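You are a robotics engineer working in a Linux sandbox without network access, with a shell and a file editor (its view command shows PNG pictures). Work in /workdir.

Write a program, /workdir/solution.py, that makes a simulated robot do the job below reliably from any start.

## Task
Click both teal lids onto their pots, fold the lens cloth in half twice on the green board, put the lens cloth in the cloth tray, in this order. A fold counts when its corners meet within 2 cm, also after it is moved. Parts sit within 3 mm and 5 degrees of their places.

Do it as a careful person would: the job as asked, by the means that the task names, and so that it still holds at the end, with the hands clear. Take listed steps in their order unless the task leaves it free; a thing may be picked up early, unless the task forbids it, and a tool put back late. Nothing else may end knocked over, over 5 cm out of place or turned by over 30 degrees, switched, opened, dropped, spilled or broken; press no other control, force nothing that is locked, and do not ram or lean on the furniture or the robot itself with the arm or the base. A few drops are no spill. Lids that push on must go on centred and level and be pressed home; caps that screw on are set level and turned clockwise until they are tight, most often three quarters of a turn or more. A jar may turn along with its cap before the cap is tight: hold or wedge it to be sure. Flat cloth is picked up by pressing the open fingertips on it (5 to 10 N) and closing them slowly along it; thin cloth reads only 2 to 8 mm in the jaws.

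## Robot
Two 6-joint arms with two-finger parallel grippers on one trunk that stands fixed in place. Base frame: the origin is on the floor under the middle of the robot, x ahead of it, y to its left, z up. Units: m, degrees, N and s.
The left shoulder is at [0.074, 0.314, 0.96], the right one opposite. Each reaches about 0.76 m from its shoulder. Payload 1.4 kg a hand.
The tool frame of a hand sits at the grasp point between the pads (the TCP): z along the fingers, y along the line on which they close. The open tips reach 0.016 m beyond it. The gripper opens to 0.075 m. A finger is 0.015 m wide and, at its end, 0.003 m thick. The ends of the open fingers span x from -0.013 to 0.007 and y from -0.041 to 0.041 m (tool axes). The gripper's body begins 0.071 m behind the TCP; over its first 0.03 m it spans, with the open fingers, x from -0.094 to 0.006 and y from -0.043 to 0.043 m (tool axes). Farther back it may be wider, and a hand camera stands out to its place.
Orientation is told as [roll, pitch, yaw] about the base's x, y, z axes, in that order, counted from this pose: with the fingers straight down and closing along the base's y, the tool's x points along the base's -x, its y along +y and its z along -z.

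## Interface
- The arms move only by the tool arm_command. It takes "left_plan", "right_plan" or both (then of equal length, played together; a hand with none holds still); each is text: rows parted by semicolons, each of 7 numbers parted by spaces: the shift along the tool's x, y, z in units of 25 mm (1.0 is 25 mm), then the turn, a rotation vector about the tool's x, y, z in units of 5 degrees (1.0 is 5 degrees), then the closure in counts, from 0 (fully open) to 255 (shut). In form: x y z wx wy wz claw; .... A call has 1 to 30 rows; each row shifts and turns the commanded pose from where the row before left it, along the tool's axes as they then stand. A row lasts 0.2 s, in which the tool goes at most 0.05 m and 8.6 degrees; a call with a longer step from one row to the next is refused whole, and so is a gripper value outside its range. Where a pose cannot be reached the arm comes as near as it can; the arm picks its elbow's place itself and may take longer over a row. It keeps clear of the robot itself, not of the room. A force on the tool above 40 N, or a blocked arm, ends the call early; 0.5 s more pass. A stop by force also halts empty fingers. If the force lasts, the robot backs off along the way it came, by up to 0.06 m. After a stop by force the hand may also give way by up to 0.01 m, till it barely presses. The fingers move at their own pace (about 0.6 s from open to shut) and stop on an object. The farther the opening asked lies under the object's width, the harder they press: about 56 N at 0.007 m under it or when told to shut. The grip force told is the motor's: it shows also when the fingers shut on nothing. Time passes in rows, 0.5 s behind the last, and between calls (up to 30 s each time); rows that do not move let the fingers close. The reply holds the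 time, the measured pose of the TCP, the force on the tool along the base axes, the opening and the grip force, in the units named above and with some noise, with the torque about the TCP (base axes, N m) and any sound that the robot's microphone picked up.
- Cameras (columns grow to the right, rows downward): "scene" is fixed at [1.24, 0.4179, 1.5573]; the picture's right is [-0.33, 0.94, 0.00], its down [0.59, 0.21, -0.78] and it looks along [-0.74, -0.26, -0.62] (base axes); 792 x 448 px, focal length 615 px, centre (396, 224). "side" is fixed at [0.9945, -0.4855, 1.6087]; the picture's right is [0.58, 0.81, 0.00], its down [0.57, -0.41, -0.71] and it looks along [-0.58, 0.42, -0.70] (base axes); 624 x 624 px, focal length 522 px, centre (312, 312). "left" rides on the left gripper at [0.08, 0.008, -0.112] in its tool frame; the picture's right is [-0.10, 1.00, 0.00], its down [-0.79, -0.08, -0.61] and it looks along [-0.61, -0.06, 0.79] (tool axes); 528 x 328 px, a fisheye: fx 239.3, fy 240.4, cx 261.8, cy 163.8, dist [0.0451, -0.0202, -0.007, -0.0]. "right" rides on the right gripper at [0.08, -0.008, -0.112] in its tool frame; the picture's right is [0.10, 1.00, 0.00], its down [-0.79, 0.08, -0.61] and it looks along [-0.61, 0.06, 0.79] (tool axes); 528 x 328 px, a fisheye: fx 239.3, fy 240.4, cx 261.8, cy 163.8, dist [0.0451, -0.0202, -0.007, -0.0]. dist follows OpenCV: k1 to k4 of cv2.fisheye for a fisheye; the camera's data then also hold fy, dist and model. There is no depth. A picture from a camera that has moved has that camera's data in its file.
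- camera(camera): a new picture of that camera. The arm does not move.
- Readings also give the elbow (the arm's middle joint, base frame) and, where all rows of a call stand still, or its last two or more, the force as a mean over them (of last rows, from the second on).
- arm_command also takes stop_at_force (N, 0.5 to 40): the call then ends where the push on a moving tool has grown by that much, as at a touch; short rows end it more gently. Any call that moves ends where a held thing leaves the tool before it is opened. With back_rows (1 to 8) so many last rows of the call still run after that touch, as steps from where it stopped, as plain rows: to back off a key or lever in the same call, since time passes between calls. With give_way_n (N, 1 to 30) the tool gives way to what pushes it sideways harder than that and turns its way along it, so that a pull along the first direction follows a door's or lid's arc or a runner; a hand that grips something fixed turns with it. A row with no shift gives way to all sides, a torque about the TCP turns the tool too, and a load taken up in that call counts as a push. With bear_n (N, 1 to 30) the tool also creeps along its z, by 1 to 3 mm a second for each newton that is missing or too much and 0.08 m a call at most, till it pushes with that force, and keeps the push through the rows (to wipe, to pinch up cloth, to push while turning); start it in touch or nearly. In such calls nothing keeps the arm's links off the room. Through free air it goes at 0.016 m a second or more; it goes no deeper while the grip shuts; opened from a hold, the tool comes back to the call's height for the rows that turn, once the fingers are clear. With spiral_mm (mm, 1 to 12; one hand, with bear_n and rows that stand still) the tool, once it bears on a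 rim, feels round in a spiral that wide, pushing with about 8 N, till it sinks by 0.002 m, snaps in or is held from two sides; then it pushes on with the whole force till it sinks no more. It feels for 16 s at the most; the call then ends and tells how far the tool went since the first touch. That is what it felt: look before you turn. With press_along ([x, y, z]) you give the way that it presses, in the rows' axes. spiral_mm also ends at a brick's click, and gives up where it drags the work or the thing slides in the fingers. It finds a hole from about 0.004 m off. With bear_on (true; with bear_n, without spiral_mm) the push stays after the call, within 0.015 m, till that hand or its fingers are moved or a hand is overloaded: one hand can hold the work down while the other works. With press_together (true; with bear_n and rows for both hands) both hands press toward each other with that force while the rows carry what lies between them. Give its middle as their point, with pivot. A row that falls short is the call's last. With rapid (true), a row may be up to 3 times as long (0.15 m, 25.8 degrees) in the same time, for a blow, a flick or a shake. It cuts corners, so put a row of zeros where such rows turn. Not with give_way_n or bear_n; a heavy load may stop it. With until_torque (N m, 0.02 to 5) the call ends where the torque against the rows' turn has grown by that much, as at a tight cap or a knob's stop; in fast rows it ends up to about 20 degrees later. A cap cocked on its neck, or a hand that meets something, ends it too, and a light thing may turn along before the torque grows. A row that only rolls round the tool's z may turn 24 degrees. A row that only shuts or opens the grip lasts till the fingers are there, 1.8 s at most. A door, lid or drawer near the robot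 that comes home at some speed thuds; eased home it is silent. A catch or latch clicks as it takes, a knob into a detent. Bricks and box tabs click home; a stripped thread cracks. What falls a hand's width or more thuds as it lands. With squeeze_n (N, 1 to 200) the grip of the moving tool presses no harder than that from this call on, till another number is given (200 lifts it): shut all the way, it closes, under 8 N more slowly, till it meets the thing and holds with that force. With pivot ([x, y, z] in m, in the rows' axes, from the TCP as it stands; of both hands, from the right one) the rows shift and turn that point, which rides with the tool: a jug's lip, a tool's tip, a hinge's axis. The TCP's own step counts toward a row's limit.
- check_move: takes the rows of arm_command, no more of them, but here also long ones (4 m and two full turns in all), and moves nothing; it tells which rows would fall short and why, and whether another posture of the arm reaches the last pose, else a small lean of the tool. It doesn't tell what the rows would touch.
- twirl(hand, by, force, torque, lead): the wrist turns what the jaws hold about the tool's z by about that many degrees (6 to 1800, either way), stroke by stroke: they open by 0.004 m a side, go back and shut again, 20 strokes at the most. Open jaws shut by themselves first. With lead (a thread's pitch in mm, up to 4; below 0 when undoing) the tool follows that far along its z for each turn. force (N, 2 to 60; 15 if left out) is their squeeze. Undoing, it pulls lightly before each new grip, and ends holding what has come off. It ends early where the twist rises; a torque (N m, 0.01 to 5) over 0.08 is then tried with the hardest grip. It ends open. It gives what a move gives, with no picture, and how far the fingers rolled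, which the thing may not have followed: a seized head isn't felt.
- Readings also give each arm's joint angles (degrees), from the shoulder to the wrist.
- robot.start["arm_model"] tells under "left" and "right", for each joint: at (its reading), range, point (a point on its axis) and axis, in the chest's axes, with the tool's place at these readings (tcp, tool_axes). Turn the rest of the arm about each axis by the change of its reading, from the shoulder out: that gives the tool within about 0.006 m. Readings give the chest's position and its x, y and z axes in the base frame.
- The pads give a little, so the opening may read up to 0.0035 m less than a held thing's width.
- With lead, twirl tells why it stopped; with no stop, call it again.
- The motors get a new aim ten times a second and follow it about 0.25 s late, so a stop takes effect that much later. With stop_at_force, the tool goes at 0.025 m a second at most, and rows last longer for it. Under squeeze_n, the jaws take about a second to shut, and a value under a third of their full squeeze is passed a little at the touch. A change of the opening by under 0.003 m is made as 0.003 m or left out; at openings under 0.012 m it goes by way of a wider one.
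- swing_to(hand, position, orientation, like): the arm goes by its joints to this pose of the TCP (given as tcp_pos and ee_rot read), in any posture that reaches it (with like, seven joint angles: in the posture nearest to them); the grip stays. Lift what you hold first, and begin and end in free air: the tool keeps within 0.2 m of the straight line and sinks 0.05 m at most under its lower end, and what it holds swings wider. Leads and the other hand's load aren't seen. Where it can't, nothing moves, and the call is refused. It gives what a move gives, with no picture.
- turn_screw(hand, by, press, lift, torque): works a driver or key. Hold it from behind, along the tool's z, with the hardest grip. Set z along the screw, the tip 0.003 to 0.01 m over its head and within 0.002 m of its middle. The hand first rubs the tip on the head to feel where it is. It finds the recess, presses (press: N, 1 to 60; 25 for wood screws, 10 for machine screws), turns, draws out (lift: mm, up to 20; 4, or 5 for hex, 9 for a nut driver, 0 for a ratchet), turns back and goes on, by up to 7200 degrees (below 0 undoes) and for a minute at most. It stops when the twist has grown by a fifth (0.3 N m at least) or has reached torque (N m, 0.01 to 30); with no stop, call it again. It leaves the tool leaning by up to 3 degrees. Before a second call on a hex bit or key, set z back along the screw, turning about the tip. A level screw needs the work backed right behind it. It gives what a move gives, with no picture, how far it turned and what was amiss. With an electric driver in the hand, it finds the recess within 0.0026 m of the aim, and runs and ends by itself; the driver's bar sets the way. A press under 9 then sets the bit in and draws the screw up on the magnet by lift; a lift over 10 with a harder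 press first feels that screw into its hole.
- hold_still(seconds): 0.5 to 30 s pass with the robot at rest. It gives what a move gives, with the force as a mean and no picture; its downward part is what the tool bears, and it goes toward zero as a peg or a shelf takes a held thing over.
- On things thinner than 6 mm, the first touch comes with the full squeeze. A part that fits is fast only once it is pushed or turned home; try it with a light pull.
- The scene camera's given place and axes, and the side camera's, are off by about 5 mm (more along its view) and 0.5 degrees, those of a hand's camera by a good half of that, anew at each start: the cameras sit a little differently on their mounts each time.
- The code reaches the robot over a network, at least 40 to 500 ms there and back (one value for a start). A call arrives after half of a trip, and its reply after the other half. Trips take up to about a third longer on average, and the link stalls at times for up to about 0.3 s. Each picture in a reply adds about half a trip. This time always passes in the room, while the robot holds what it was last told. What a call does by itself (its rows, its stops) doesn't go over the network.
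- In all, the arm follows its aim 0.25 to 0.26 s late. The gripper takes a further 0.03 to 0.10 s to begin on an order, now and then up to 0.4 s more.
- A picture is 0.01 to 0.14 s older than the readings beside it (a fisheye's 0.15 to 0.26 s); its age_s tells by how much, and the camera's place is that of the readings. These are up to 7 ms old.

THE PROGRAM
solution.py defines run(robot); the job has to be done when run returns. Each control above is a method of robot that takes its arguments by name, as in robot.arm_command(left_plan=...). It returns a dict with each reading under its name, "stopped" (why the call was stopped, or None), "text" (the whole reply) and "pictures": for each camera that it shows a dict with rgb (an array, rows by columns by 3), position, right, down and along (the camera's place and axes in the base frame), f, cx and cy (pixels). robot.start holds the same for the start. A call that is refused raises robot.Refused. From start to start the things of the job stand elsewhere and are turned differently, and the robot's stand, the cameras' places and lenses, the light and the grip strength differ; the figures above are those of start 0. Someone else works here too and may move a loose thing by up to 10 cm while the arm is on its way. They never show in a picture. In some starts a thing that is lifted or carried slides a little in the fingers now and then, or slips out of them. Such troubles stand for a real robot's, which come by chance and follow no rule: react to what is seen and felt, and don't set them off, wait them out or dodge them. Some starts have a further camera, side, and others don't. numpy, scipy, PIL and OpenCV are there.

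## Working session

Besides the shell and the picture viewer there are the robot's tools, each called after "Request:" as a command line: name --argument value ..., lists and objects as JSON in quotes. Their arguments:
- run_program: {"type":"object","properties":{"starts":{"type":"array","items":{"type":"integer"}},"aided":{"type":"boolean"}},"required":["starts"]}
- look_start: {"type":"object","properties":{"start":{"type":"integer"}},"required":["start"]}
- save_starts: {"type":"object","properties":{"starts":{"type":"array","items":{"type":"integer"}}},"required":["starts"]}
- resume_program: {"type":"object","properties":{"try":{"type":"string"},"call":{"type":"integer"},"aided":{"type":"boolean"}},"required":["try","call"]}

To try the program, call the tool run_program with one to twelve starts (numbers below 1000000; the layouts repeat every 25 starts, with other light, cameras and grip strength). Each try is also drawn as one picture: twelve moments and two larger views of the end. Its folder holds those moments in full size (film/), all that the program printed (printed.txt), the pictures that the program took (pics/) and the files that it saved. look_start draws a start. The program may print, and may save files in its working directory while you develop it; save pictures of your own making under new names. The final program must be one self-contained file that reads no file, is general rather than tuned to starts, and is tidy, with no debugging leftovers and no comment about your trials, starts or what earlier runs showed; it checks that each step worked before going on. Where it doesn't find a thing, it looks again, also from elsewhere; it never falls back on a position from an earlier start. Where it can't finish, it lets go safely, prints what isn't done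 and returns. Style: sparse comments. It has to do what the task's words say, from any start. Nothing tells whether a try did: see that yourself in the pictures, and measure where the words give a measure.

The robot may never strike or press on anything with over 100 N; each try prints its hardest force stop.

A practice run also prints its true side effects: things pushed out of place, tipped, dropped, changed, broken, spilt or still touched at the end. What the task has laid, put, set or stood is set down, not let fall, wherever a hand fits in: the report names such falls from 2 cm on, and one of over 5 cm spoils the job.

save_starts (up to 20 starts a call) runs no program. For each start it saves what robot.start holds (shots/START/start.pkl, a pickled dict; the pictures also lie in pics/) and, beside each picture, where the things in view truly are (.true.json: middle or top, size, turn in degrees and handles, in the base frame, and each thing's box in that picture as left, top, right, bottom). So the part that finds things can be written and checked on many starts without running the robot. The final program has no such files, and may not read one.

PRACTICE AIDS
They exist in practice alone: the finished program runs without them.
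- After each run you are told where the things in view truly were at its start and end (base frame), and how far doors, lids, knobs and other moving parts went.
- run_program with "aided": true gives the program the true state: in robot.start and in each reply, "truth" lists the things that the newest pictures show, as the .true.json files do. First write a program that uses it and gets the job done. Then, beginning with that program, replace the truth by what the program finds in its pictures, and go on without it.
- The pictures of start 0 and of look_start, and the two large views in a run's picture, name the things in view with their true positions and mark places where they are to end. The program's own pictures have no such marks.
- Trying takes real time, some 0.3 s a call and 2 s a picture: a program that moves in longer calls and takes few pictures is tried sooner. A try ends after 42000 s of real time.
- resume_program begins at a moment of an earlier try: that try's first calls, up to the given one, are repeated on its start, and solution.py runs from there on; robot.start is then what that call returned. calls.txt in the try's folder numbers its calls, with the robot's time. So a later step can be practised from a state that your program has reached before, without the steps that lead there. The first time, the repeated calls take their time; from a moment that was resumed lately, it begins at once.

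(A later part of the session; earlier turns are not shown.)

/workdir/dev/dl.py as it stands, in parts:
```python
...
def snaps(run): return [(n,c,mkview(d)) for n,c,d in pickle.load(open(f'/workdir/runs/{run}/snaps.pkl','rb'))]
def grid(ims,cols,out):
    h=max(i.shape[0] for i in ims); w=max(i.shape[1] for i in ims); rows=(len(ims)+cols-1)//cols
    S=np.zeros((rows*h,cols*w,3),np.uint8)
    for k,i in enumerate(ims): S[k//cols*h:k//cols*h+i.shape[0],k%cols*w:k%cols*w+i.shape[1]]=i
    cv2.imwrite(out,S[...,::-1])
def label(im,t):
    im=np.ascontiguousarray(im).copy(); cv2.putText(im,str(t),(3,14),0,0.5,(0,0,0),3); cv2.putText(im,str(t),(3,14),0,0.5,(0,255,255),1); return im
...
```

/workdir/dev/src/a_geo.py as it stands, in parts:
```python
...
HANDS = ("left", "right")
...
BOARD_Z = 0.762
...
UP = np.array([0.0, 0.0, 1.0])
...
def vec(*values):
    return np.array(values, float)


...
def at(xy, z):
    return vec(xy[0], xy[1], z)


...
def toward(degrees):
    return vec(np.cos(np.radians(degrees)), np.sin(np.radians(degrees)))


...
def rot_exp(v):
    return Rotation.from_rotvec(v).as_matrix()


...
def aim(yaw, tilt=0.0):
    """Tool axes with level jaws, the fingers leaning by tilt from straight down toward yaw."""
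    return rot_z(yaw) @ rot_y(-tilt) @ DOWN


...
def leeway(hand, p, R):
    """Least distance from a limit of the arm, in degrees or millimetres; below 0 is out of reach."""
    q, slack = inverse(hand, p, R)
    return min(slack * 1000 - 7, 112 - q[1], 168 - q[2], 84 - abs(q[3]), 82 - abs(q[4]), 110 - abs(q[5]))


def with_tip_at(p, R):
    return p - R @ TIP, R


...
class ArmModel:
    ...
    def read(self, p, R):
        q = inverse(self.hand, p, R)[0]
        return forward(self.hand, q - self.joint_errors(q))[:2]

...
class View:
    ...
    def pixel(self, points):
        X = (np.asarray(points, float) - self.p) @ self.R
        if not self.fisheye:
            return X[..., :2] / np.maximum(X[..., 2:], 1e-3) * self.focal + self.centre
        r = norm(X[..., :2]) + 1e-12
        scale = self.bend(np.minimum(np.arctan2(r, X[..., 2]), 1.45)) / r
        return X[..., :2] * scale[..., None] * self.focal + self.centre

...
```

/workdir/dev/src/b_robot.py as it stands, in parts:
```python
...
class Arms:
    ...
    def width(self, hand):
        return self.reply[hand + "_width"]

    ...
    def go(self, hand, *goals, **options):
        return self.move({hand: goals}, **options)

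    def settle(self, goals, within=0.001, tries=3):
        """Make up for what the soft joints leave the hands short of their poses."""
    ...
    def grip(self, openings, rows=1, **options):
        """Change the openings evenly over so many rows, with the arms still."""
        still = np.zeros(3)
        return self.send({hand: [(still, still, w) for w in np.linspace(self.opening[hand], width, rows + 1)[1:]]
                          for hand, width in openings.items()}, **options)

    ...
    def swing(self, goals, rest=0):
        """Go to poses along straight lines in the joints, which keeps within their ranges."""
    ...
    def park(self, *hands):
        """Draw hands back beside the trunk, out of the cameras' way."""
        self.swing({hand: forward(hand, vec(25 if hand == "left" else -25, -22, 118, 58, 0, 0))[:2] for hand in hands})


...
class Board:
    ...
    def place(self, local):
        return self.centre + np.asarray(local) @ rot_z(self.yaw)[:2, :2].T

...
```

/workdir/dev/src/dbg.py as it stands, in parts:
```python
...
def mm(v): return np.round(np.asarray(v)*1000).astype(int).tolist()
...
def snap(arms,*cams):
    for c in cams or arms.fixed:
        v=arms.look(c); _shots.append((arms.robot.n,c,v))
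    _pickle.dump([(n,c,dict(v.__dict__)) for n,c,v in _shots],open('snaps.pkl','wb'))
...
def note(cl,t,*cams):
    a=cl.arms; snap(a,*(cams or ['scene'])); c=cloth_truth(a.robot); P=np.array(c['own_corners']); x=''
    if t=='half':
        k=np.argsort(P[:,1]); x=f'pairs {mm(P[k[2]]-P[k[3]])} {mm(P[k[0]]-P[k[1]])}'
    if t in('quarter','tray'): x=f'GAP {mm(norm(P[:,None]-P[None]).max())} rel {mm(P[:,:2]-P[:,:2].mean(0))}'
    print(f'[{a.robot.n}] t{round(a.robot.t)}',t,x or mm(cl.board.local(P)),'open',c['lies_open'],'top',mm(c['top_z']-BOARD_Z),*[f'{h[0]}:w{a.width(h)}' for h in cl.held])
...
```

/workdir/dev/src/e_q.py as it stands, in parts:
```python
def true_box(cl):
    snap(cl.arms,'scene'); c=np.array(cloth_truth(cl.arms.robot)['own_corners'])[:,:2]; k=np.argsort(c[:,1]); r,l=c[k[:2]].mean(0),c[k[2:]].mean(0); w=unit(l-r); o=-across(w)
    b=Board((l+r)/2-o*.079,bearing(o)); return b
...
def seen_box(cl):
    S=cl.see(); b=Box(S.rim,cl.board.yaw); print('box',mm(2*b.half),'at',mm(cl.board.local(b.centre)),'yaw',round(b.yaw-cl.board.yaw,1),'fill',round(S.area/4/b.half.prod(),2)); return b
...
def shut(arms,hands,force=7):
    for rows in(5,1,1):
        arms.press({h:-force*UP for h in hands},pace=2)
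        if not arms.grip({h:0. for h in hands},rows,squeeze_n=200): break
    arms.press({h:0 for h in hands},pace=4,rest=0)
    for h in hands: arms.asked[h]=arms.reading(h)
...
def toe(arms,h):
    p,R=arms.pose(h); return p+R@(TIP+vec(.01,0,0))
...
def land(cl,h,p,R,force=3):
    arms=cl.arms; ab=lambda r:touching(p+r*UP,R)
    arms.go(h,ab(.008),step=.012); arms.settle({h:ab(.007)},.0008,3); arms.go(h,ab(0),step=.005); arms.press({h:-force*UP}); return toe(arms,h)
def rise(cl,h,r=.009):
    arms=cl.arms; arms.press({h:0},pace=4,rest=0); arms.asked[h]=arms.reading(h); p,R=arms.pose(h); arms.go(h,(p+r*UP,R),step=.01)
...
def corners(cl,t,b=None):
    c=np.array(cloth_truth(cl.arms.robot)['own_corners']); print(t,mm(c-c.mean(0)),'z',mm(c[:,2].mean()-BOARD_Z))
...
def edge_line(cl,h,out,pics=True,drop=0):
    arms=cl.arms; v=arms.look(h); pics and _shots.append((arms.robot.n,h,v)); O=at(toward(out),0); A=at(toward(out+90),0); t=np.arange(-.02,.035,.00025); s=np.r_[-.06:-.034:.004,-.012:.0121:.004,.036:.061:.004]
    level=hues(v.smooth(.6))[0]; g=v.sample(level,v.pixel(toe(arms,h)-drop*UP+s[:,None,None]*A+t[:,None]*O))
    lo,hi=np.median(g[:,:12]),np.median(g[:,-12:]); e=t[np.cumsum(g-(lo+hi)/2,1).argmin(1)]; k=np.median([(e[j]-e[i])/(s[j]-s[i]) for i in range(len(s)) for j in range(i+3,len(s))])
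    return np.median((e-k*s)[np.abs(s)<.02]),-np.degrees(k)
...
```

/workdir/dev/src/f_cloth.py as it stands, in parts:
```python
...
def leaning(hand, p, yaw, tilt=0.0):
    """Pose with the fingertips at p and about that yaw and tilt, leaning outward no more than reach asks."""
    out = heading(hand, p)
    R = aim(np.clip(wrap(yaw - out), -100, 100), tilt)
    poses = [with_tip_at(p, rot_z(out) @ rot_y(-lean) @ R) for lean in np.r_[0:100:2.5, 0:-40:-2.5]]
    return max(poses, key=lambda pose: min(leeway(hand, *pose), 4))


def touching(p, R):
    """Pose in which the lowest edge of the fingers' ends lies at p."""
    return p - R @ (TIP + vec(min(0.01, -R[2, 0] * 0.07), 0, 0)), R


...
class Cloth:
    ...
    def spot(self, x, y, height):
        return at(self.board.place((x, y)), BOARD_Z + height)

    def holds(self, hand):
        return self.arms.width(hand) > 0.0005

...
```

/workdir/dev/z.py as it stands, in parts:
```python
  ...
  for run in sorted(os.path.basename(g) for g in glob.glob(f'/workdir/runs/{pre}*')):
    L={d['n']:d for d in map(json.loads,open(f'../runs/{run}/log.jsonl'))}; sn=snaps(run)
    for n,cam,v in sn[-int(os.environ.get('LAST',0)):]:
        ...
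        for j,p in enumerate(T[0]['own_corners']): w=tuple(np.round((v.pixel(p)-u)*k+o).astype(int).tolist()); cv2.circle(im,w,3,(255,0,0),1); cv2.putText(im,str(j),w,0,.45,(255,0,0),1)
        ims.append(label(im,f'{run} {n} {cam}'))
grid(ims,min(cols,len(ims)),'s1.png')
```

Request:
resume_program --try "041_start4" --call 80 --aided true

```text
start 4: the program ran to its end; ended at 220 s after 52 calls; force stops 0; side effects: none; picture: runs/075_start4/film.png
truly, at the start (base frame, m): lens pad holder middle [0.509, 0.213, 0.774], turned 112.0 degrees; teal lid middle [0.382, 0.276, 0.756], turned -100.0 degrees; teal lid middle [0.393, 0.153, 0.756], turned -74.0 degrees; lens cloth middle [0.418, -0.41, 0.772], its own corners [[0.516, -0.393, 0.751], [0.463, -0.47, 0.752], [0.437, -0.455, 0.792], [0.312, -0.302, 0.751]], 30% lying open; green board top [0.468, -0.102, 0.762], turned -84.0 degrees; cloth tray top [0.385, 0.45, 0.754], turned -92.0 degrees; cloth tray middle [0.385, 0.45, 0.76], turned -92.0 degrees; green board middle [0.468, -0.102, 0.756], turned -84.0 degrees; memory chip middle [0.604, 0.594, 0.757], turned -90.0 degrees; microchip middle [0.604, 0.646, 0.757], turned -90.0 degrees
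truly, at the end (base frame, m): lens pad holder middle [0.509, 0.213, 0.774], turned 112.0 degrees; teal lid middle [0.382, 0.276, 0.756], turned -100.0 degrees; teal lid middle [0.393, 0.153, 0.756], turned -74.0 degrees; lens cloth middle [0.408, -0.062, 0.767], its own corners [[0.486, -0.112, 0.77], [0.484, -0.136, 0.763], [0.489, -0.136, 0.763], [0.493, -0.104, 0.769]], 27% lying open; green board top [0.468, -0.102, 0.762], turned -84.0 degrees; cloth tray top [0.385, 0.45, 0.754], turned -92.0 degrees; cloth tray middle [0.385, 0.45, 0.76], turned -92.0 degrees; antistatic bag middle [0.33, -0.66, 0.761], turned -100.0 degrees; relay middle [0.599, -0.396, 0.765], turned -82.0 degrees; antistatic bag middle [0.5, -0.635, 0.77], turned -78.0 degrees; terminal block middle [0.607, -0.438, 0.76], turned -82.0 degrees; capacitor middle [0.614, -0.479, 0.77], turned -82.0 degrees; open parts tray middle [0.625, -0.435, 0.767], turned -82.0 degrees; relay middle [0.635, -0.391, 0.765], turned -82.0 degrees; green board middle [0.468, -0.102, 0.756], turned -84.0 degrees; terminal block middle [0.639, -0.433, 0.76], turned -82.0 degrees
crease [12, 1, 1] 14 0 2 [20] shut [0, -1, 0] 0.002
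held [[-12, 154, 0], [-10, 155, -1], [14, -156, -1], [10, -154, 0]] z 2
primed [[-9, 130, 0], [-8, 131, -1], [11, -132, -1], [7, -129, 0]] z 2
[34] ridge [0, 1, 8] 0.0027
held [[-1, 103, 0], [-16, 128, 0], [6, -127, 0], [10, -105, 0]] z 1
hang [[3, 13, 12], [-5, -3, -13], [0, -2, -11], [2, -7, 13]] z 60
[45] t208 quarter GAP 26 rel [[-2, 13], [-3, -12], [2, -11], [3, 10]] open 0.22 top 44
[50] t220 quarter GAP 34 rel [[-2, 10], [-4, -14], [1, -14], [5, 18]] open 0.27 top 32
box [171, 177] at [-61, 47] yaw 2.1 fill 0.93
```

```bash
cd /workdir/dev; LAST=13 PX=300 python3 z.py 075 7 260 0.42
```

```text
(no output)
```

View /workdir/dev/s1.png

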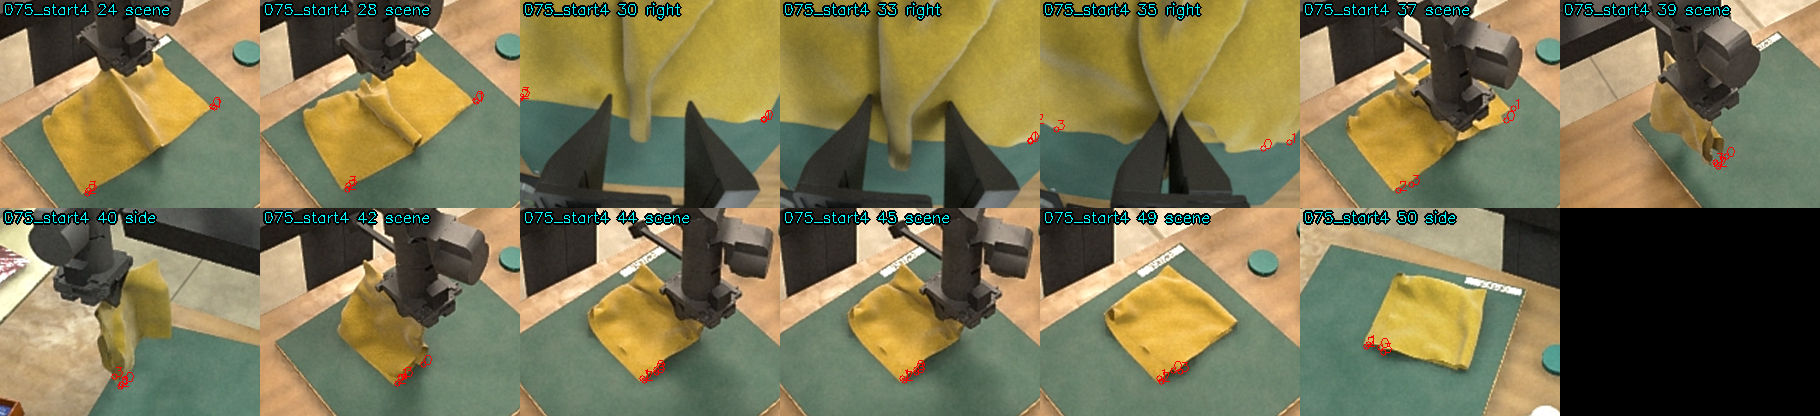

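```bash
cd /workdir/dev; ./x 'b=true_box(cl); P=at_crease(cl,b,tilt=10,inset=.004); prime(cl,b,P,up=.06,w=.014); P=on_ridge(cl,b,P,inset=.07,tilt=10,high=.018,w=.04); tent(cl,b,P,end=(-.03,.1),H=.19,tilt=10,run=.25)'
```

```text
built
```

Request:
resume_program --try "041_start4" --call 80 --aided true

```text
start 4: the program ran to its end; ended at 215 s after 55 calls; force stops 0; side effects: none; picture: runs/076_start4/film.png
truly, at the start (base frame, m): lens pad holder middle [0.509, 0.213, 0.774], turned 112.0 degrees; teal lid middle [0.382, 0.276, 0.756], turned -100.0 degrees; teal lid middle [0.393, 0.153, 0.756], turned -74.0 degrees; lens cloth middle [0.418, -0.41, 0.772], its own corners [[0.516, -0.393, 0.751], [0.463, -0.47, 0.752], [0.437, -0.455, 0.792], [0.312, -0.302, 0.751]], 30% lying open; green board top [0.468, -0.102, 0.762], turned -84.0 degrees; cloth tray top [0.385, 0.45, 0.754], turned -92.0 degrees; cloth tray middle [0.385, 0.45, 0.76], turned -92.0 degrees; green board middle [0.468, -0.102, 0.756], turned -84.0 degrees; memory chip middle [0.604, 0.594, 0.757], turned -90.0 degrees; microchip middle [0.604, 0.646, 0.757], turned -90.0 degrees
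truly, at the end (base frame, m): lens pad holder middle [0.509, 0.213, 0.774], turned 112.0 degrees; teal lid middle [0.382, 0.276, 0.756], turned -100.0 degrees; teal lid middle [0.393, 0.153, 0.756], turned -74.0 degrees; lens cloth middle [0.411, -0.111, 0.764], its own corners [[0.467, 0.049, 0.763], [0.469, 0.049, 0.763], [0.492, -0.264, 0.763], [0.488, -0.261, 0.764]], 49% lying open; green board top [0.468, -0.102, 0.762], turned -84.0 degrees; cloth tray top [0.385, 0.45, 0.754], turned -92.0 degrees; cloth tray middle [0.385, 0.45, 0.76], turned -92.0 degrees; antistatic bag middle [0.33, -0.66, 0.761], turned -100.0 degrees; relay middle [0.599, -0.396, 0.765], turned -82.0 degrees; antistatic bag middle [0.5, -0.635, 0.77], turned -78.0 degrees; terminal block middle [0.607, -0.438, 0.76], turned -82.0 degrees; capacitor middle [0.614, -0.479, 0.77], turned -82.0 degrees; open parts tray middle [0.625, -0.435, 0.767], turned -82.0 degrees; relay middle [0.635, -0.391, 0.765], turned -82.0 degrees; green board middle [0.468, -0.102, 0.756], turned -84.0 degrees; terminal block middle [0.639, -0.433, 0.76], turned -82.0 degrees
crease [14, 2, 1] 15 0 3 [22] shut [-1, 1, 0] 0.0
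held [[-12, 156, 0], [-10, 156, 0], [13, -157, 0], [9, -154, 1]] z 1
primed [[-12, 156, 0], [-10, 156, 0], [13, -157, 0], [9, -154, 1]] z 1
[37] ridge [0, 0, 20] 0.0
held [[-12, 156, 0], [-10, 156, 0], [13, -157, 0], [9, -154, 1]] z 1
hang [[-12, 156, 0], [-10, 156, 0], [13, -157, 0], [9, -154, 1]] z 1
[48] t207 quarter GAP 314 rel [[-12, 156], [-10, 156], [13, -157], [9, -154]] open 0.49 top 18
[53] t214 quarter GAP 314 rel [[-12, 156], [-10, 156], [13, -157], [9, -154]] open 0.49 top 18
box [175, 321] at [-61, -4] yaw -1.6 fill 0.93
```

```bash
cd /workdir/dev; LAST=13 PX=300 python3 z.py 076 7 260 0.42
```

```text
(no output)
```

View /workdir/dev/s1.png

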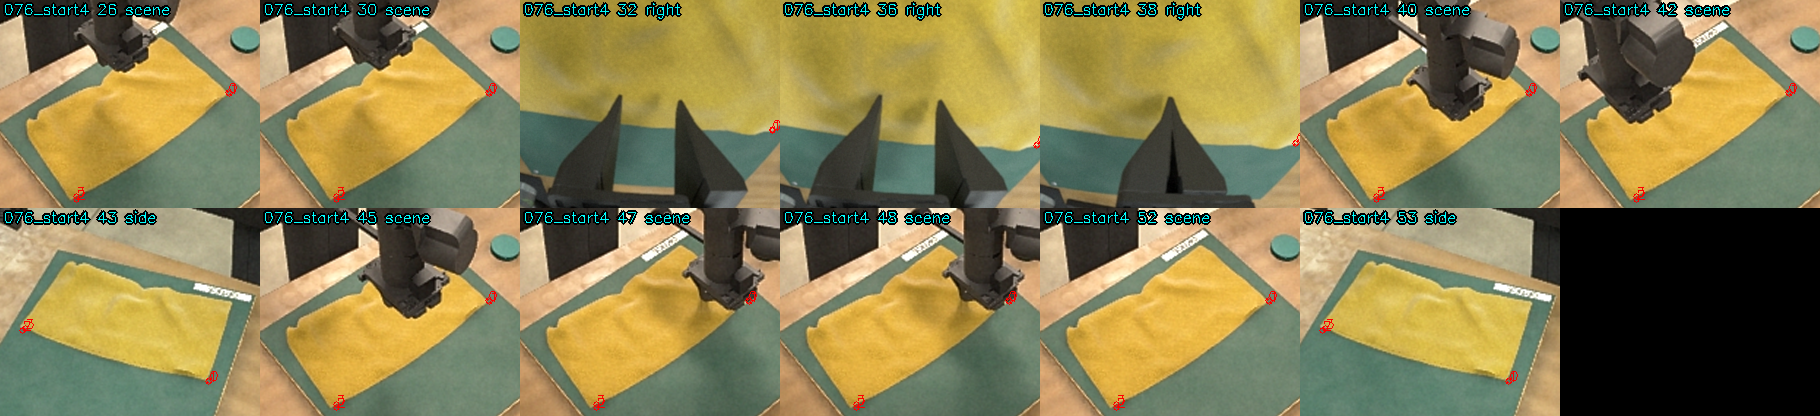

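```bash
cd /workdir/dev; cat >> src/e_q.py <<'E'
def crease(cl,b,h='right',inset=.005,tilt=3,w=.045,off=0,force=8):
    arms=cl.arms; R=aim(b.yaw,tilt); X=at(toward(b.yaw),0); E=at(b.place((-.079,off)),BOARD_Z+.005); G=E+.008*X; toe_on=lambda p:p+(R@vec(min(0.01,-R[2,0]*.07)-.01,0,0))
    arms.swing({h:(*touching(E+.09*UP,R),w)})
    for k in range(3):
        arms.go(h,(*touching(toe_on(G)+.02*UP,R),w))
        for i in range(3):
            T=land(cl,h,toe_on(G),R); e,_=edge_line(cl,h,b.yaw+180); print('crease',mm(T-E),mm(e),end=' ')
            if abs(e-inset)<.0022: break
            rise(cl,h,.012); G=at(T-X*(e-inset),G[2])
        shut(arms,[h],force); print(f'[{arms.robot.n}] shut',mm(toe(arms,h)-T),arms.width(h))
        if cl.holds(h): break
        arms.grip({h:w}); rise(cl,h,.02); inset+=.003
    snap(arms,h); corners(cl,'held'); return toe(arms,h)
E
./x 'b=true_box(cl); P=crease(cl,b); prime(cl,b,P,up=.06,w=.014,tilt=3); P=on_ridge(cl,b,P,inset=.07,tilt=10,high=.018,w=.04); tent(cl,b,P,end=(-.03,.1),H=.19,tilt=10,run=.25)'
```

```text
built
```

Request:
resume_program --try "041_start4" --call 80 --aided true

```text
start 4: the program ran to its end; ended at 221 s after 65 calls; force stops 0; side effects: none; picture: runs/077_start4/film.png
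truly, at the start (base frame, m): lens pad holder middle [0.509, 0.213, 0.774], turned 112.0 degrees; teal lid middle [0.382, 0.276, 0.756], turned -100.0 degrees; teal lid middle [0.393, 0.153, 0.756], turned -74.0 degrees; lens cloth middle [0.418, -0.41, 0.772], its own corners [[0.516, -0.393, 0.751], [0.463, -0.47, 0.752], [0.437, -0.455, 0.792], [0.312, -0.302, 0.751]], 30% lying open; green board top [0.468, -0.102, 0.762], turned -84.0 degrees; cloth tray top [0.385, 0.45, 0.754], turned -92.0 degrees; cloth tray middle [0.385, 0.45, 0.76], turned -92.0 degrees; green board middle [0.468, -0.102, 0.756], turned -84.0 degrees; memory chip middle [0.604, 0.594, 0.757], turned -90.0 degrees; microchip middle [0.604, 0.646, 0.757], turned -90.0 degrees
truly, at the end (base frame, m): lens pad holder middle [0.509, 0.213, 0.774], turned 112.0 degrees; teal lid middle [0.382, 0.276, 0.756], turned -100.0 degrees; teal lid middle [0.393, 0.153, 0.756], turned -74.0 degrees; lens cloth middle [0.409, -0.12, 0.777], its own corners [[0.485, -0.153, 0.763], [0.34, -0.102, 0.763], [0.42, -0.244, 0.763], [0.511, -0.135, 0.763]], 28% lying open; green board top [0.468, -0.102, 0.762], turned -84.0 degrees; cloth tray top [0.385, 0.45, 0.754], turned -92.0 degrees; cloth tray middle [0.385, 0.45, 0.76], turned -92.0 degrees; antistatic bag middle [0.33, -0.66, 0.761], turned -100.0 degrees; relay middle [0.599, -0.396, 0.765], turned -82.0 degrees; antistatic bag middle [0.5, -0.635, 0.77], turned -78.0 degrees; terminal block middle [0.607, -0.438, 0.76], turned -82.0 degrees; capacitor middle [0.614, -0.479, 0.77], turned -82.0 degrees; open parts tray middle [0.625, -0.435, 0.767], turned -82.0 degrees; green board middle [0.468, -0.102, 0.756], turned -84.0 degrees;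 relay middle [0.635, -0.391, 0.765], turned -82.0 degrees; terminal block middle [0.639, -0.433, 0.76], turned -82.0 degrees
crease [9, 1, 1] 11 crease [5, 1, 1] 7 crease [2, 1, 1] 4 [33] shut [-1, 1, 0] 0.0017
held [[-11, 153, 0], [-6, 157, -1], [10, -156, -1], [5, -153, 0]] z 2
primed [[-11, 142, 0], [-6, 148, -1], [12, -147, -1], [6, -143, 0]] z 2
[47] ridge [1, -1, 18] 0.0017
held [[-12, 138, 0], [-7, 144, -1], [11, -146, -1], [8, -138, 0]] z 2
hang [[51, -43, 17], [-101, 108, -20], [-9, -31, -23], [58, -33, 26]] z 24
[58] t213 quarter GAP 174 rel [[45, 4], [-99, 57], [-18, -85], [72, 23]] open 0.26 top 57
[63] t220 quarter GAP 174 rel [[46, 6], [-99, 57], [-19, -85], [72, 23]] open 0.28 top 53
box [167, 250] at [-54, -11] yaw -45.0 fill 0.73
```

```bash
cd /workdir/dev; LAST=14 PX=300 python3 z.py 077 7 260 0.42
```

```text
(no output)
```

View /workdir/dev/s1.png

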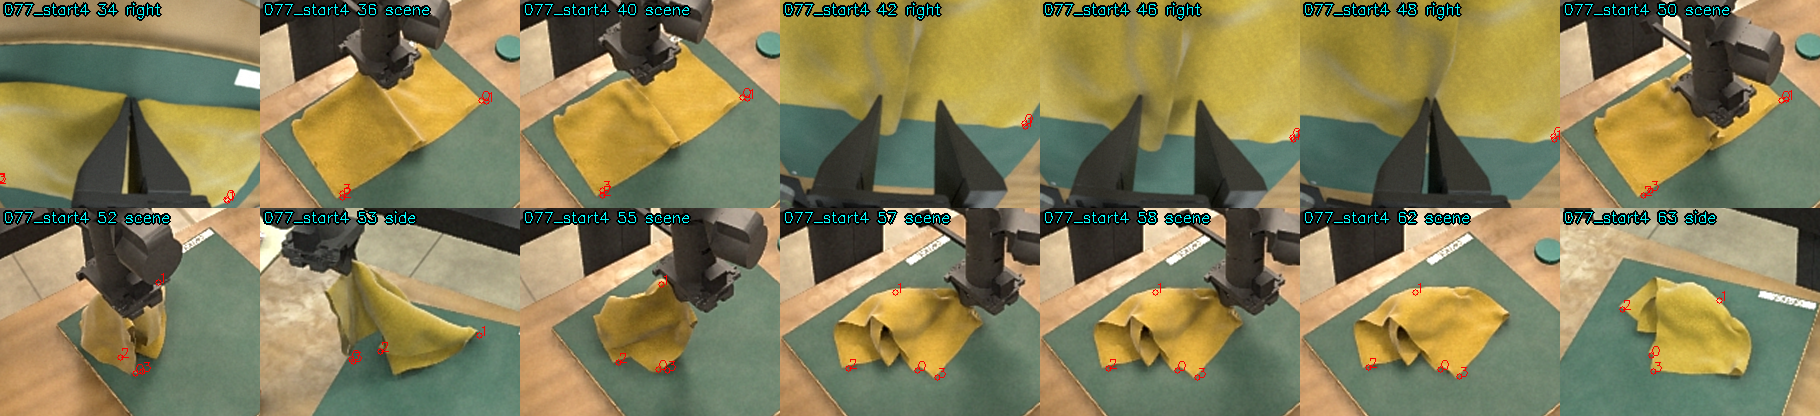

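```bash
cd /workdir/dev; sed -n '78,112p' ../runs/075_start4/calls.txt | cut -c1-90 | awk 'NR<4 || NR>24'; ls ../runs/075_start4/pics | grep png | tr '\n' ' '; python3 - <<'E'
import json
for l in open('/workdir/runs/075_start4/log.jsonl'):
    d=json.loads(l)
    if d['n'] in(20,27): print(d['n'],d['call'],d.get('time'),d.get('right_tcp_pos'))
E
```

```text
78 152.3 s arm_command
79 152.4 s camera
80 157.8 s arm_command
102 179.1 s camera
103 181.2 s arm_command
104 181.3 s camera
105 183.1 s arm_command
106 184.7 s arm_command
107 186.1 s arm_command
108 186.2 s camera
109 188.1 s arm_command
110 188.2 s camera
111 189.0 s arm_command
112 190.4 s arm_command
103_scene.png 113_right.png 120_right.png 125_right.png 126_side.png 128_scene.png 132_scene.png 134_right.png 137_right.png 140_right.png 142_scene.png 144_scene.png 145_side.png 147_scene.png 149_scene.png 150_scene.png 155_scene.png 156_side.png 157_scene.png 158_side.png 20 arm_command 178.7 [0.3385, -0.1066, 0.7832]
27 arm_command 186.1 [0.3381, -0.1066, 0.8397]
```

```bash
cd /workdir/dev; ./x 'b=true_box(cl); P=toe(arms,"right"); P=on_ridge(cl,b,P,inset=.05,tilt=10,high=.013,w=.036); tent(cl,b,P,end=(-.01,.1),H=.19,tilt=10,run=.25)'
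```

```text
built
```

Request:
resume_program --try "075_start4" --call 108 --aided true

```text
start 4: the program ran to its end; ended at 211 s after 26 calls; force stops 0; side effects: none; picture: runs/078_start4/film.png
truly, at the start (base frame, m): lens pad holder middle [0.509, 0.213, 0.774], turned 112.0 degrees; teal lid middle [0.382, 0.276, 0.756], turned -100.0 degrees; teal lid middle [0.393, 0.153, 0.756], turned -74.0 degrees; lens cloth middle [0.418, -0.41, 0.772], its own corners [[0.516, -0.393, 0.751], [0.463, -0.47, 0.752], [0.437, -0.455, 0.792], [0.312, -0.302, 0.751]], 30% lying open; green board top [0.468, -0.102, 0.762], turned -84.0 degrees; cloth tray top [0.385, 0.45, 0.754], turned -92.0 degrees; cloth tray middle [0.385, 0.45, 0.76], turned -92.0 degrees; green board middle [0.468, -0.102, 0.756], turned -84.0 degrees; memory chip middle [0.604, 0.594, 0.757], turned -90.0 degrees; microchip middle [0.604, 0.646, 0.757], turned -90.0 degrees
truly, at the end (base frame, m): lens pad holder middle [0.509, 0.213, 0.774], turned 112.0 degrees; teal lid middle [0.382, 0.276, 0.756], turned -100.0 degrees; teal lid middle [0.393, 0.153, 0.756], turned -74.0 degrees; lens cloth middle [0.419, -0.065, 0.767], its own corners [[0.492, -0.128, 0.763], [0.503, -0.126, 0.763], [0.511, -0.126, 0.763], [0.516, -0.09, 0.763]], 27% lying open; green board top [0.468, -0.102, 0.762], turned -84.0 degrees; cloth tray top [0.385, 0.45, 0.754], turned -92.0 degrees; cloth tray middle [0.385, 0.45, 0.76], turned -92.0 degrees; antistatic bag middle [0.33, -0.66, 0.761], turned -100.0 degrees; relay middle [0.599, -0.396, 0.765], turned -82.0 degrees; antistatic bag middle [0.5, -0.635, 0.77], turned -78.0 degrees; terminal block middle [0.607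, -0.438, 0.76], turned -82.0 degrees; capacitor middle [0.614, -0.479, 0.77], turned -82.0 degrees; open parts tray middle [0.625, -0.435, 0.767], turned -82.0 degrees; relay middle [0.635, -0.391, 0.765], turned -82.0 degrees; green board middle [0.468, -0.102, 0.756], turned -84.0 degrees; terminal block middle [0.639, -0.433, 0.76], turned -82.0 degrees
[8] ridge [-2, -1, 13] 0.0034
held [[-9, 118, 0], [-10, 122, 0], [8, -132, 0], [12, -108, 0]] z 1
hang [[-9, 9, -5], [0, -1, -7], [6, 1, -8], [4, -9, 19]] z 71
[19] t203 quarter GAP 26 rel [[-12, -6], [-1, -4], [7, -5], [5, 14]] open 0.21 top 48
[24] t210 quarter GAP 45 rel [[-14, -11], [-3, -9], [5, -9], [10, 27]] open 0.27 top 30
box [174, 176] at [-46, 41] yaw 13.4 fill 0.92
```

```bash
cd /workdir/dev; LAST=11 PX=300 python3 z.py 078 6 280 0.4
```

```text
(no output)
```

View /workdir/dev/s1.png

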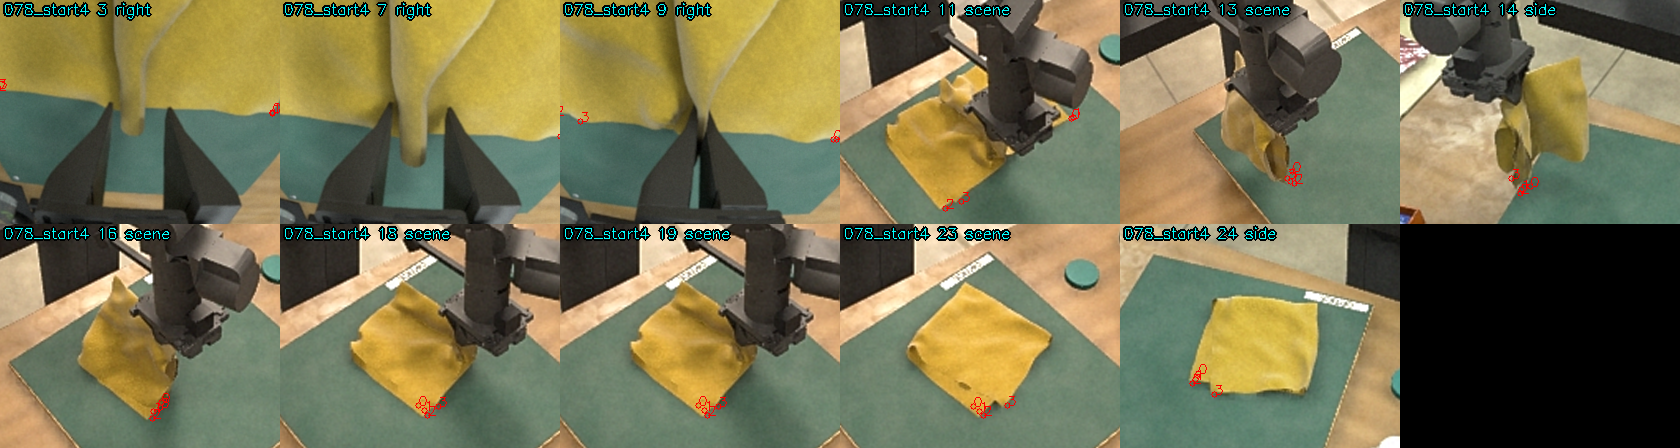

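```bash
cd /workdir/dev; cat >> src/e_q.py <<'E'
def straddle(cl,b,P,h='right',tilt=10,inset=.06,w=.04,stages=((.021,.015),(.011,0))):
    arms=cl.arms; R=aim(b.yaw,tilt); G=at(P[:2]+toward(b.yaw)*(.158-inset),BOARD_Z)
    arms.go(h,(*touching(G+.07*UP,R),w),touching(G+.04*UP,R),rest=1); arms.settle({h:touching(G+.035*UP,R)},.001,2)
    for z,o in stages:
        arms.go(h,touching(G+z*UP,R),step=.006,rest=1); arms.grip({h:o},3,squeeze_n=200); snap(arms,h); corners(cl,f'[{arms.robot.n}] {mm(toe(arms,h)-G)} w{arms.width(h)}')
    return toe(arms,h)
def lay2(cl,b,P,h='right',end=(-.01,.1),H=.19,tilt=10,run=.25,low=.012,roll=0,back=.03,w=.018,pics=1):
    arms=cl.arms; D=at(toward(b.yaw+90),0); X=at(toward(b.yaw),0); G=cl.spot(*end,0); P=at(P,BOARD_Z); S=lambda *c:pics and snap(arms,*c)
    L=lambda p,r=0:with_tip_at(p,rot_exp(-X*np.radians(r))@leaning(h,p,b.yaw,tilt)[1])
    arms.go(h,L(P+.04*UP),L(P+.11*UP),L(P+(H+.01)*UP),L(G-run*D+(H+.01)*UP),L(G-run*D+H*UP),step=.03,rest=3); S('scene','side'); corners(cl,'hang')
    for ts in((.25,.5),(.75,1)): arms.go(h,*[L(G-run*(1-t)*D+UP*(H+(low-H)*t),roll*t) for t in ts],step=.03,rest=1); S('scene')
    corners(cl,'laid'); arms.grip({h:w},3); arms.go(h,L(G+back*D+.025*UP,roll),L(G+back*D+.09*UP),step=.025); arms.park(h); note(cl,'quarter','scene','side'); seen_box(cl)
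E
./x 'b=true_box(cl); P=toe(arms,"right"); P=straddle(cl,b,P); lay2(cl,b,P)'
```

```text
built
```

Request:
resume_program --try "075_start4" --call 108 --aided true

```text
start 4: the program ran to its end; ended at 216 s after 24 calls; force stops 0; side effects: none; picture: runs/079_start4/film.png
truly, at the start (base frame, m): lens pad holder middle [0.509, 0.213, 0.774], turned 112.0 degrees; teal lid middle [0.382, 0.276, 0.756], turned -100.0 degrees; teal lid middle [0.393, 0.153, 0.756], turned -74.0 degrees; lens cloth middle [0.418, -0.41, 0.772], its own corners [[0.516, -0.393, 0.751], [0.463, -0.47, 0.752], [0.437, -0.455, 0.792], [0.312, -0.302, 0.751]], 30% lying open; green board top [0.468, -0.102, 0.762], turned -84.0 degrees; cloth tray top [0.385, 0.45, 0.754], turned -92.0 degrees; cloth tray middle [0.385, 0.45, 0.76], turned -92.0 degrees; green board middle [0.468, -0.102, 0.756], turned -84.0 degrees; memory chip middle [0.604, 0.594, 0.757], turned -90.0 degrees; microchip middle [0.604, 0.646, 0.757], turned -90.0 degrees
truly, at the end (base frame, m): lens pad holder middle [0.509, 0.213, 0.774], turned 112.0 degrees; teal lid middle [0.382, 0.276, 0.756], turned -100.0 degrees; teal lid middle [0.393, 0.153, 0.756], turned -74.0 degrees; lens cloth middle [0.424, -0.063, 0.767], its own corners [[0.499, -0.127, 0.763], [0.507, -0.127, 0.763], [0.513, -0.123, 0.763], [0.52, -0.097, 0.763]], 27% lying open; green board top [0.468, -0.102, 0.762], turned -84.0 degrees; cloth tray top [0.385, 0.45, 0.754], turned -92.0 degrees; cloth tray middle [0.385, 0.45, 0.76], turned -92.0 degrees; antistatic bag middle [0.33, -0.66, 0.761], turned -100.0 degrees; relay middle [0.599, -0.396, 0.765], turned -82.0 degrees; antistatic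 bag middle [0.5, -0.635, 0.77], turned -78.0 degrees; terminal block middle [0.607, -0.438, 0.76], turned -82.0 degrees; capacitor middle [0.614, -0.479, 0.77], turned -82.0 degrees; open parts tray middle [0.625, -0.435, 0.767], turned -82.0 degrees; green board middle [0.468, -0.102, 0.756], turned -84.0 degrees; relay middle [0.635, -0.391, 0.765], turned -82.0 degrees; terminal block middle [0.639, -0.433, 0.76], turned -82.0 degrees
[7] [0, 1, 18] w0.015 [[-9, 130, 0], [-8, 131, -1], [11, -132, -1], [7, -129, 0]] z 2
[10] [0, 2, 10] w0.0031 [[-10, 126, 0], [-10, 126, -1], [11, -128, -1], [8, -126, 0]] z 2
hang [[-3, 8, 0], [5, 2, -1], [6, 2, 0], [-6, -11, 2]] z 60
laid [[-7, 1, 0], [0, -3, 0], [6, 1, 0], [3, 2, 1]] z 1
[22] t215 quarter GAP 37 rel [[-11, -9], [-3, -9], [3, -5], [10, 21]] open 0.27 top 35
box [177, 170] at [-43, 43] yaw 10.5 fill 0.92
```

```bash
cd /workdir/dev; LAST=8 PX=300 python3 z.py 079 4 340 0.36
```

```text
(no output)
```

View /workdir/dev/s1.png

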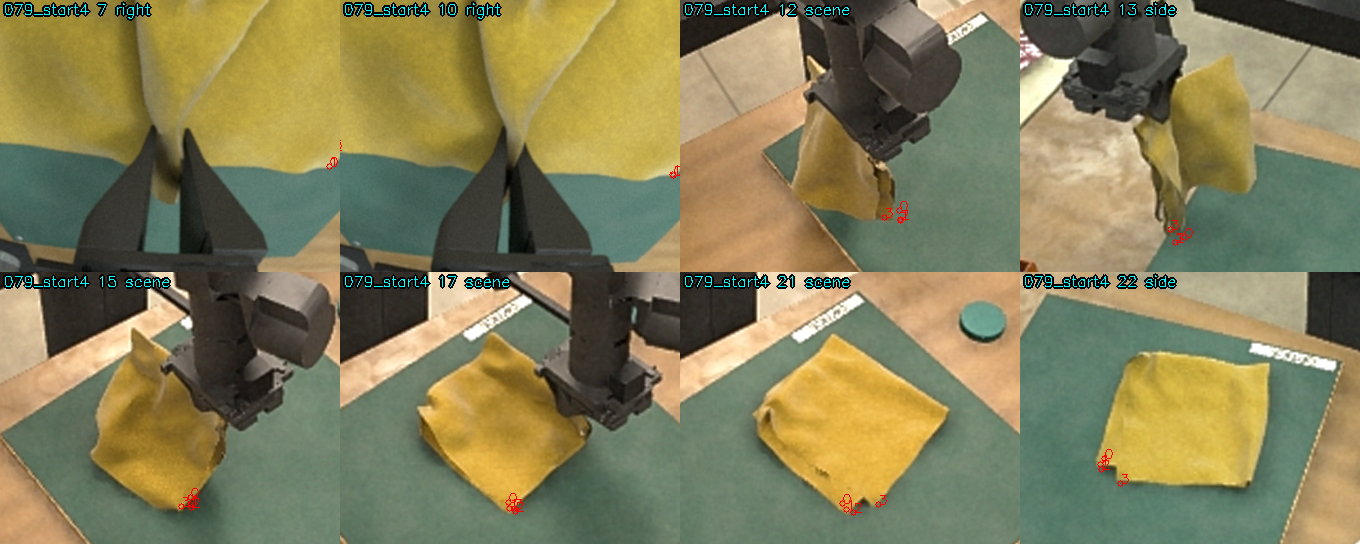

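```bash
cd /workdir/dev; python3 - <<'E'
s=open('src/e_q.py').read()
s=s.replace("arms.go(h,L(G+back*D+.025*UP,roll),L(G+back*D+.09*UP),step=.025)","out=-L(G,roll)[1][:,2]; arms.go(h,L(G+low*UP+.04*out,roll),step=.012); arms.go(h,L(G+low*UP+.04*out+.06*UP,roll/2))")
s=s.replace("rot_exp(-X*np.radians(r))@leaning","rot_exp(-X*np.radians(r))@leaning")
open('src/e_q.py','w').write(s)
E
python3 - <<'E'
exec(open('dl.py').read()); exec(open('src/f_cloth.py').read())
print('fingers',(rot_exp(-vec(1,0,0)*np.radians(35))@aim(0,10))[:,2])
for h in HANDS:
  for x in(.40,.48):
    print(h,x,[[round(leeway(h,*with_tip_at(vec(x,y,.775),rot_exp(-vec(1,0,0)*np.radians(r))@aim(0,15)))) for r in(0,20,35)] for y in(-.15,-.08,0,.1)])
E
./x 'b=true_box(cl); P=toe(arms,"right"); lay2(cl,b,P,end=(-.03,.06),roll=30,w=.012,tilt=15)'
```

```text
fingers [ 0.17364818 -0.56486252 -0.80670728]
left 0.4 [[-24, 47, 56], [31, 62, 61], [45, 63, 53], [56, 50, 44]]
left 0.48 [[-73, -8, 35], [-22, 36, 58], [29, 58, 59], [46, 62, 53]]
right 0.4 [[55, 45, 30], [54, 34, 14], [45, 17, -21], [16, -55, -106]]
right 0.48 [[50, 36, 21], [44, 23, -12], [29, -27, -70], [-36, -101, -149]]
built
```

```bash
cd /workdir/dev; ./x 'b=true_box(cl); P=toe(arms,"right"); lay2(cl,b,P,end=(-.04,.03),roll=32,w=.012,tilt=15)'
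```

```text
built
```

Request:
resume_program --try "079_start4" --call 118 --aided true

```text
start 4: the program ran to its end; ended at 217 s after 16 calls; force stops 0; side effects: none; picture: runs/080_start4/film.png
truly, at the start (base frame, m): lens pad holder middle [0.509, 0.213, 0.774], turned 112.0 degrees; teal lid middle [0.382, 0.276, 0.756], turned -100.0 degrees; teal lid middle [0.393, 0.153, 0.756], turned -74.0 degrees; lens cloth middle [0.418, -0.41, 0.772], its own corners [[0.516, -0.393, 0.751], [0.463, -0.47, 0.752], [0.437, -0.455, 0.792], [0.312, -0.302, 0.751]], 30% lying open; green board top [0.468, -0.102, 0.762], turned -84.0 degrees; cloth tray top [0.385, 0.45, 0.754], turned -92.0 degrees; cloth tray middle [0.385, 0.45, 0.76], turned -92.0 degrees; green board middle [0.468, -0.102, 0.756], turned -84.0 degrees; memory chip middle [0.604, 0.594, 0.757], turned -90.0 degrees; microchip middle [0.604, 0.646, 0.757], turned -90.0 degrees
truly, at the end (base frame, m): lens pad holder middle [0.509, 0.213, 0.774], turned 112.0 degrees; teal lid middle [0.382, 0.276, 0.756], turned -100.0 degrees; teal lid middle [0.393, 0.153, 0.756], turned -74.0 degrees; lens cloth middle [0.404, -0.151, 0.767], its own corners [[0.483, -0.206, 0.763], [0.489, -0.208, 0.764], [0.498, -0.202, 0.763], [0.492, -0.203, 0.765]], 26% lying open; green board top [0.468, -0.102, 0.762], turned -84.0 degrees; cloth tray top [0.385, 0.45, 0.754], turned -92.0 degrees; cloth tray middle [0.385, 0.45, 0.76], turned -92.0 degrees; antistatic bag middle [0.33, -0.66, 0.761], turned -100.0 degrees; relay middle [0.599, -0.396, 0.765], turned -82.0 degrees; antistatic bag middle [0.5, -0.635, 0.77], turned -78.0 degrees; terminal block middle [0.607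, -0.438, 0.76], turned -82.0 degrees; capacitor middle [0.614, -0.479, 0.77], turned -82.0 degrees; open parts tray middle [0.625, -0.435, 0.767], turned -82.0 degrees; relay middle [0.635, -0.391, 0.765], turned -82.0 degrees; green board middle [0.468, -0.102, 0.756], turned -84.0 degrees; terminal block middle [0.639, -0.433, 0.76], turned -82.0 degrees
hang [[-4, 11, 0], [3, -1, -2], [6, 1, 2], [-6, -10, 1]] z 64
laid [[-7, -1, -1], [-2, -3, 0], [8, 3, -1], [2, 2, 1]] z 2
[14] t216 quarter GAP 16 rel [[-8, -1], [-2, -3], [8, 3], [2, 2]] open 0.26 top 38
box [177, 165] at [-77, -44] yaw 11.7 fill 0.92
```

```bash
cd /workdir/dev; LAST=5 PX=300 python3 z.py 080 5 320 0.34
```

```text
(no output)
```

View /workdir/dev/s1.png

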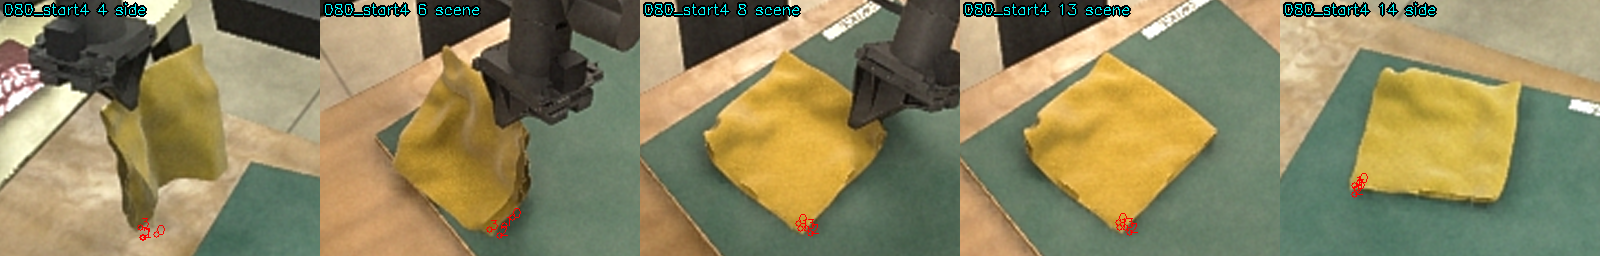

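```bash
cd /workdir/dev; for r in ../runs/041_*; do echo $r; cut -c1-170 $r/printed.txt | head -14; done; python3 - <<'E'
exec(open('dl.py').read())
ims=[]
for run in('041_start4','041_start17'):
    L={d['n']:d for d in map(json.loads,open(f'../runs/{run}/log.jsonl'))}
    for n,cam,v in [s for s in snaps(run) if s[1]=='scene'][:3]:
        T=[t for t in L[n]['truth'] if t['name']=='lens cloth'][0]; c=np.array(T['centre']); u=v.pixel(c); k=1.35; o=vec(220,170)
        im=cv2.warpAffine(v.rgb,np.c_[k*np.eye(2),o-k*u],(440,300),flags=cv2.INTER_CUBIC)
        for j,p in enumerate(T['own_corners']): w=tuple(np.round((v.pixel(p)-u)*k+o).astype(int).tolist()); cv2.circle(im,w,3,(255,0,0),1); cv2.putText(im,str(j),w,0,.45,(255,0,0),1)
        ims.append(label(im,f'{run} {n}'))
grid(ims,3,'s1.png')
E
```

```text
../runs/041_start0
  corner [350, -225] 87 [86, 110] side 1 pull -73
  [10] pinch right yaw -73 tilt 0.0 off [-2, 2, 4] w 0.0
SLIP 12 the cloth is not in the fingers
[13] t21 slip [[92, -261], [48, -361], [14, -337], [-124, -230]] open 0.3 top 38 r:w0.0
../runs/041_start17
  corner [483, -407] 76 [90, 62] side 0 pull -70
  [10] pinch right yaw -70 tilt 0.0 off [1, 1, 6] w 0.0022
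[18] t32 trail [[-130, -52], [-89, 52], [-9, -78], [-92, -301]] open 0.32 top 67 r:w0.0022
  tail [494, -139] 90 [162, 74] from hand 310 x -85
  [26] pinch left yaw -46 tilt 40.0 off [-1, 2, 4] w 0.002
[36] t69 triangle [[43, -40], [-177, 167], [-95, 30], [-170, -192]] open 0.6 top 35 l:w0.0018
  apex [615, -251] 94 [252, 160] from hand 279
  [44] pinch right yaw 38 tilt 12.5 off [-1, 1, 5] w 0.0075
[52] t110 flat [[-184, -132], [-160, 155], [85, 159], [74, -159]] open 0.83 top 21
  far corner [682, -54] 90 [278, 322]   far corner [634, -372] 91 [326, 286] across 302
  closing stopped [0.0275, 0.028]
  [63] pinch left yaw -91 tilt 37.5 off [0, 1, 3] w 0.0
  [63] pinch right yaw 81 tilt 0.0 off [-1, 1, 6] w 0.0018
SLIP 65 the cloth is not in the fingers
../runs/041_start2
  corner [327, -277] 77 [76, 118] side 1 pull -59
  [11] pinch right yaw -59 tilt 0.0 off [3, 1, 4] w 0.0088
[19] t36 trail [[-115, -87], [-104, -50], [-77, -120], [-36, -307]] open 0.28 top 58 r:w0.0018
  tail [421, 1] 65 [42, 30] from hand 211 x -111
  [25] pinch left yaw -38 tilt 7.5 off [-14, 11, 12] w 0.0
SLIP 27 the cloth is not in the fingers
[28] t50 slip [[-123, -88], [-109, -59], [-77, -128], [-37, -309]] open 0.28 top 56 r:w0.0018 l:w0.0
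../runs/041_start4
  corner [308, -309] 87 [94, 156] side 1 pull -72
  [10] pinch right yaw 101 tilt 0.0 off [0, 0, 3] w 0.0014
[18] t36 trail [[-112, -135], [-163, 76], [-112, -13], [-82, -212]] open 0.36 top 49 r:w0.0014
  tail [285, -48] 94 [74, 80] from hand 344 x -175
[24] t48 trail [[-27, -128], [-98, 78], [-49, -20], [8, -218]] open 0.33 top 52 r:w0.0014
  tail [360, -41] 96 [78, 82] from hand 344 x -99
  [31] pinch left yaw -13 tilt 2.5 off [0, 0, 7] w 0.0085
[41] t81 triangle [[0, -21], [-161, 190], [75, 33], [-104, -201]] open 0.57 top 30 l:w0.0017
  apex [538, -75] 88 [240, 296] from hand 269
  [49] pinch right yaw 60 tilt 5.0 off [-9, 4, 5] w 0.0017
[57] t112 flat [[90, 174], [-158, 163], [-154, -132], [72, -144]] open 0.81 top 20
  far corner [543, 69] 93 [296, 328]   far corner [547, -254] 95 [328, 264] across 304
  [67] pinch left yaw -90 tilt 0.0 off [0, -1, 6] w 0.002
  [67] pinch right yaw 90 tilt 0.0 off [2, 1, 4] w 0.002
```

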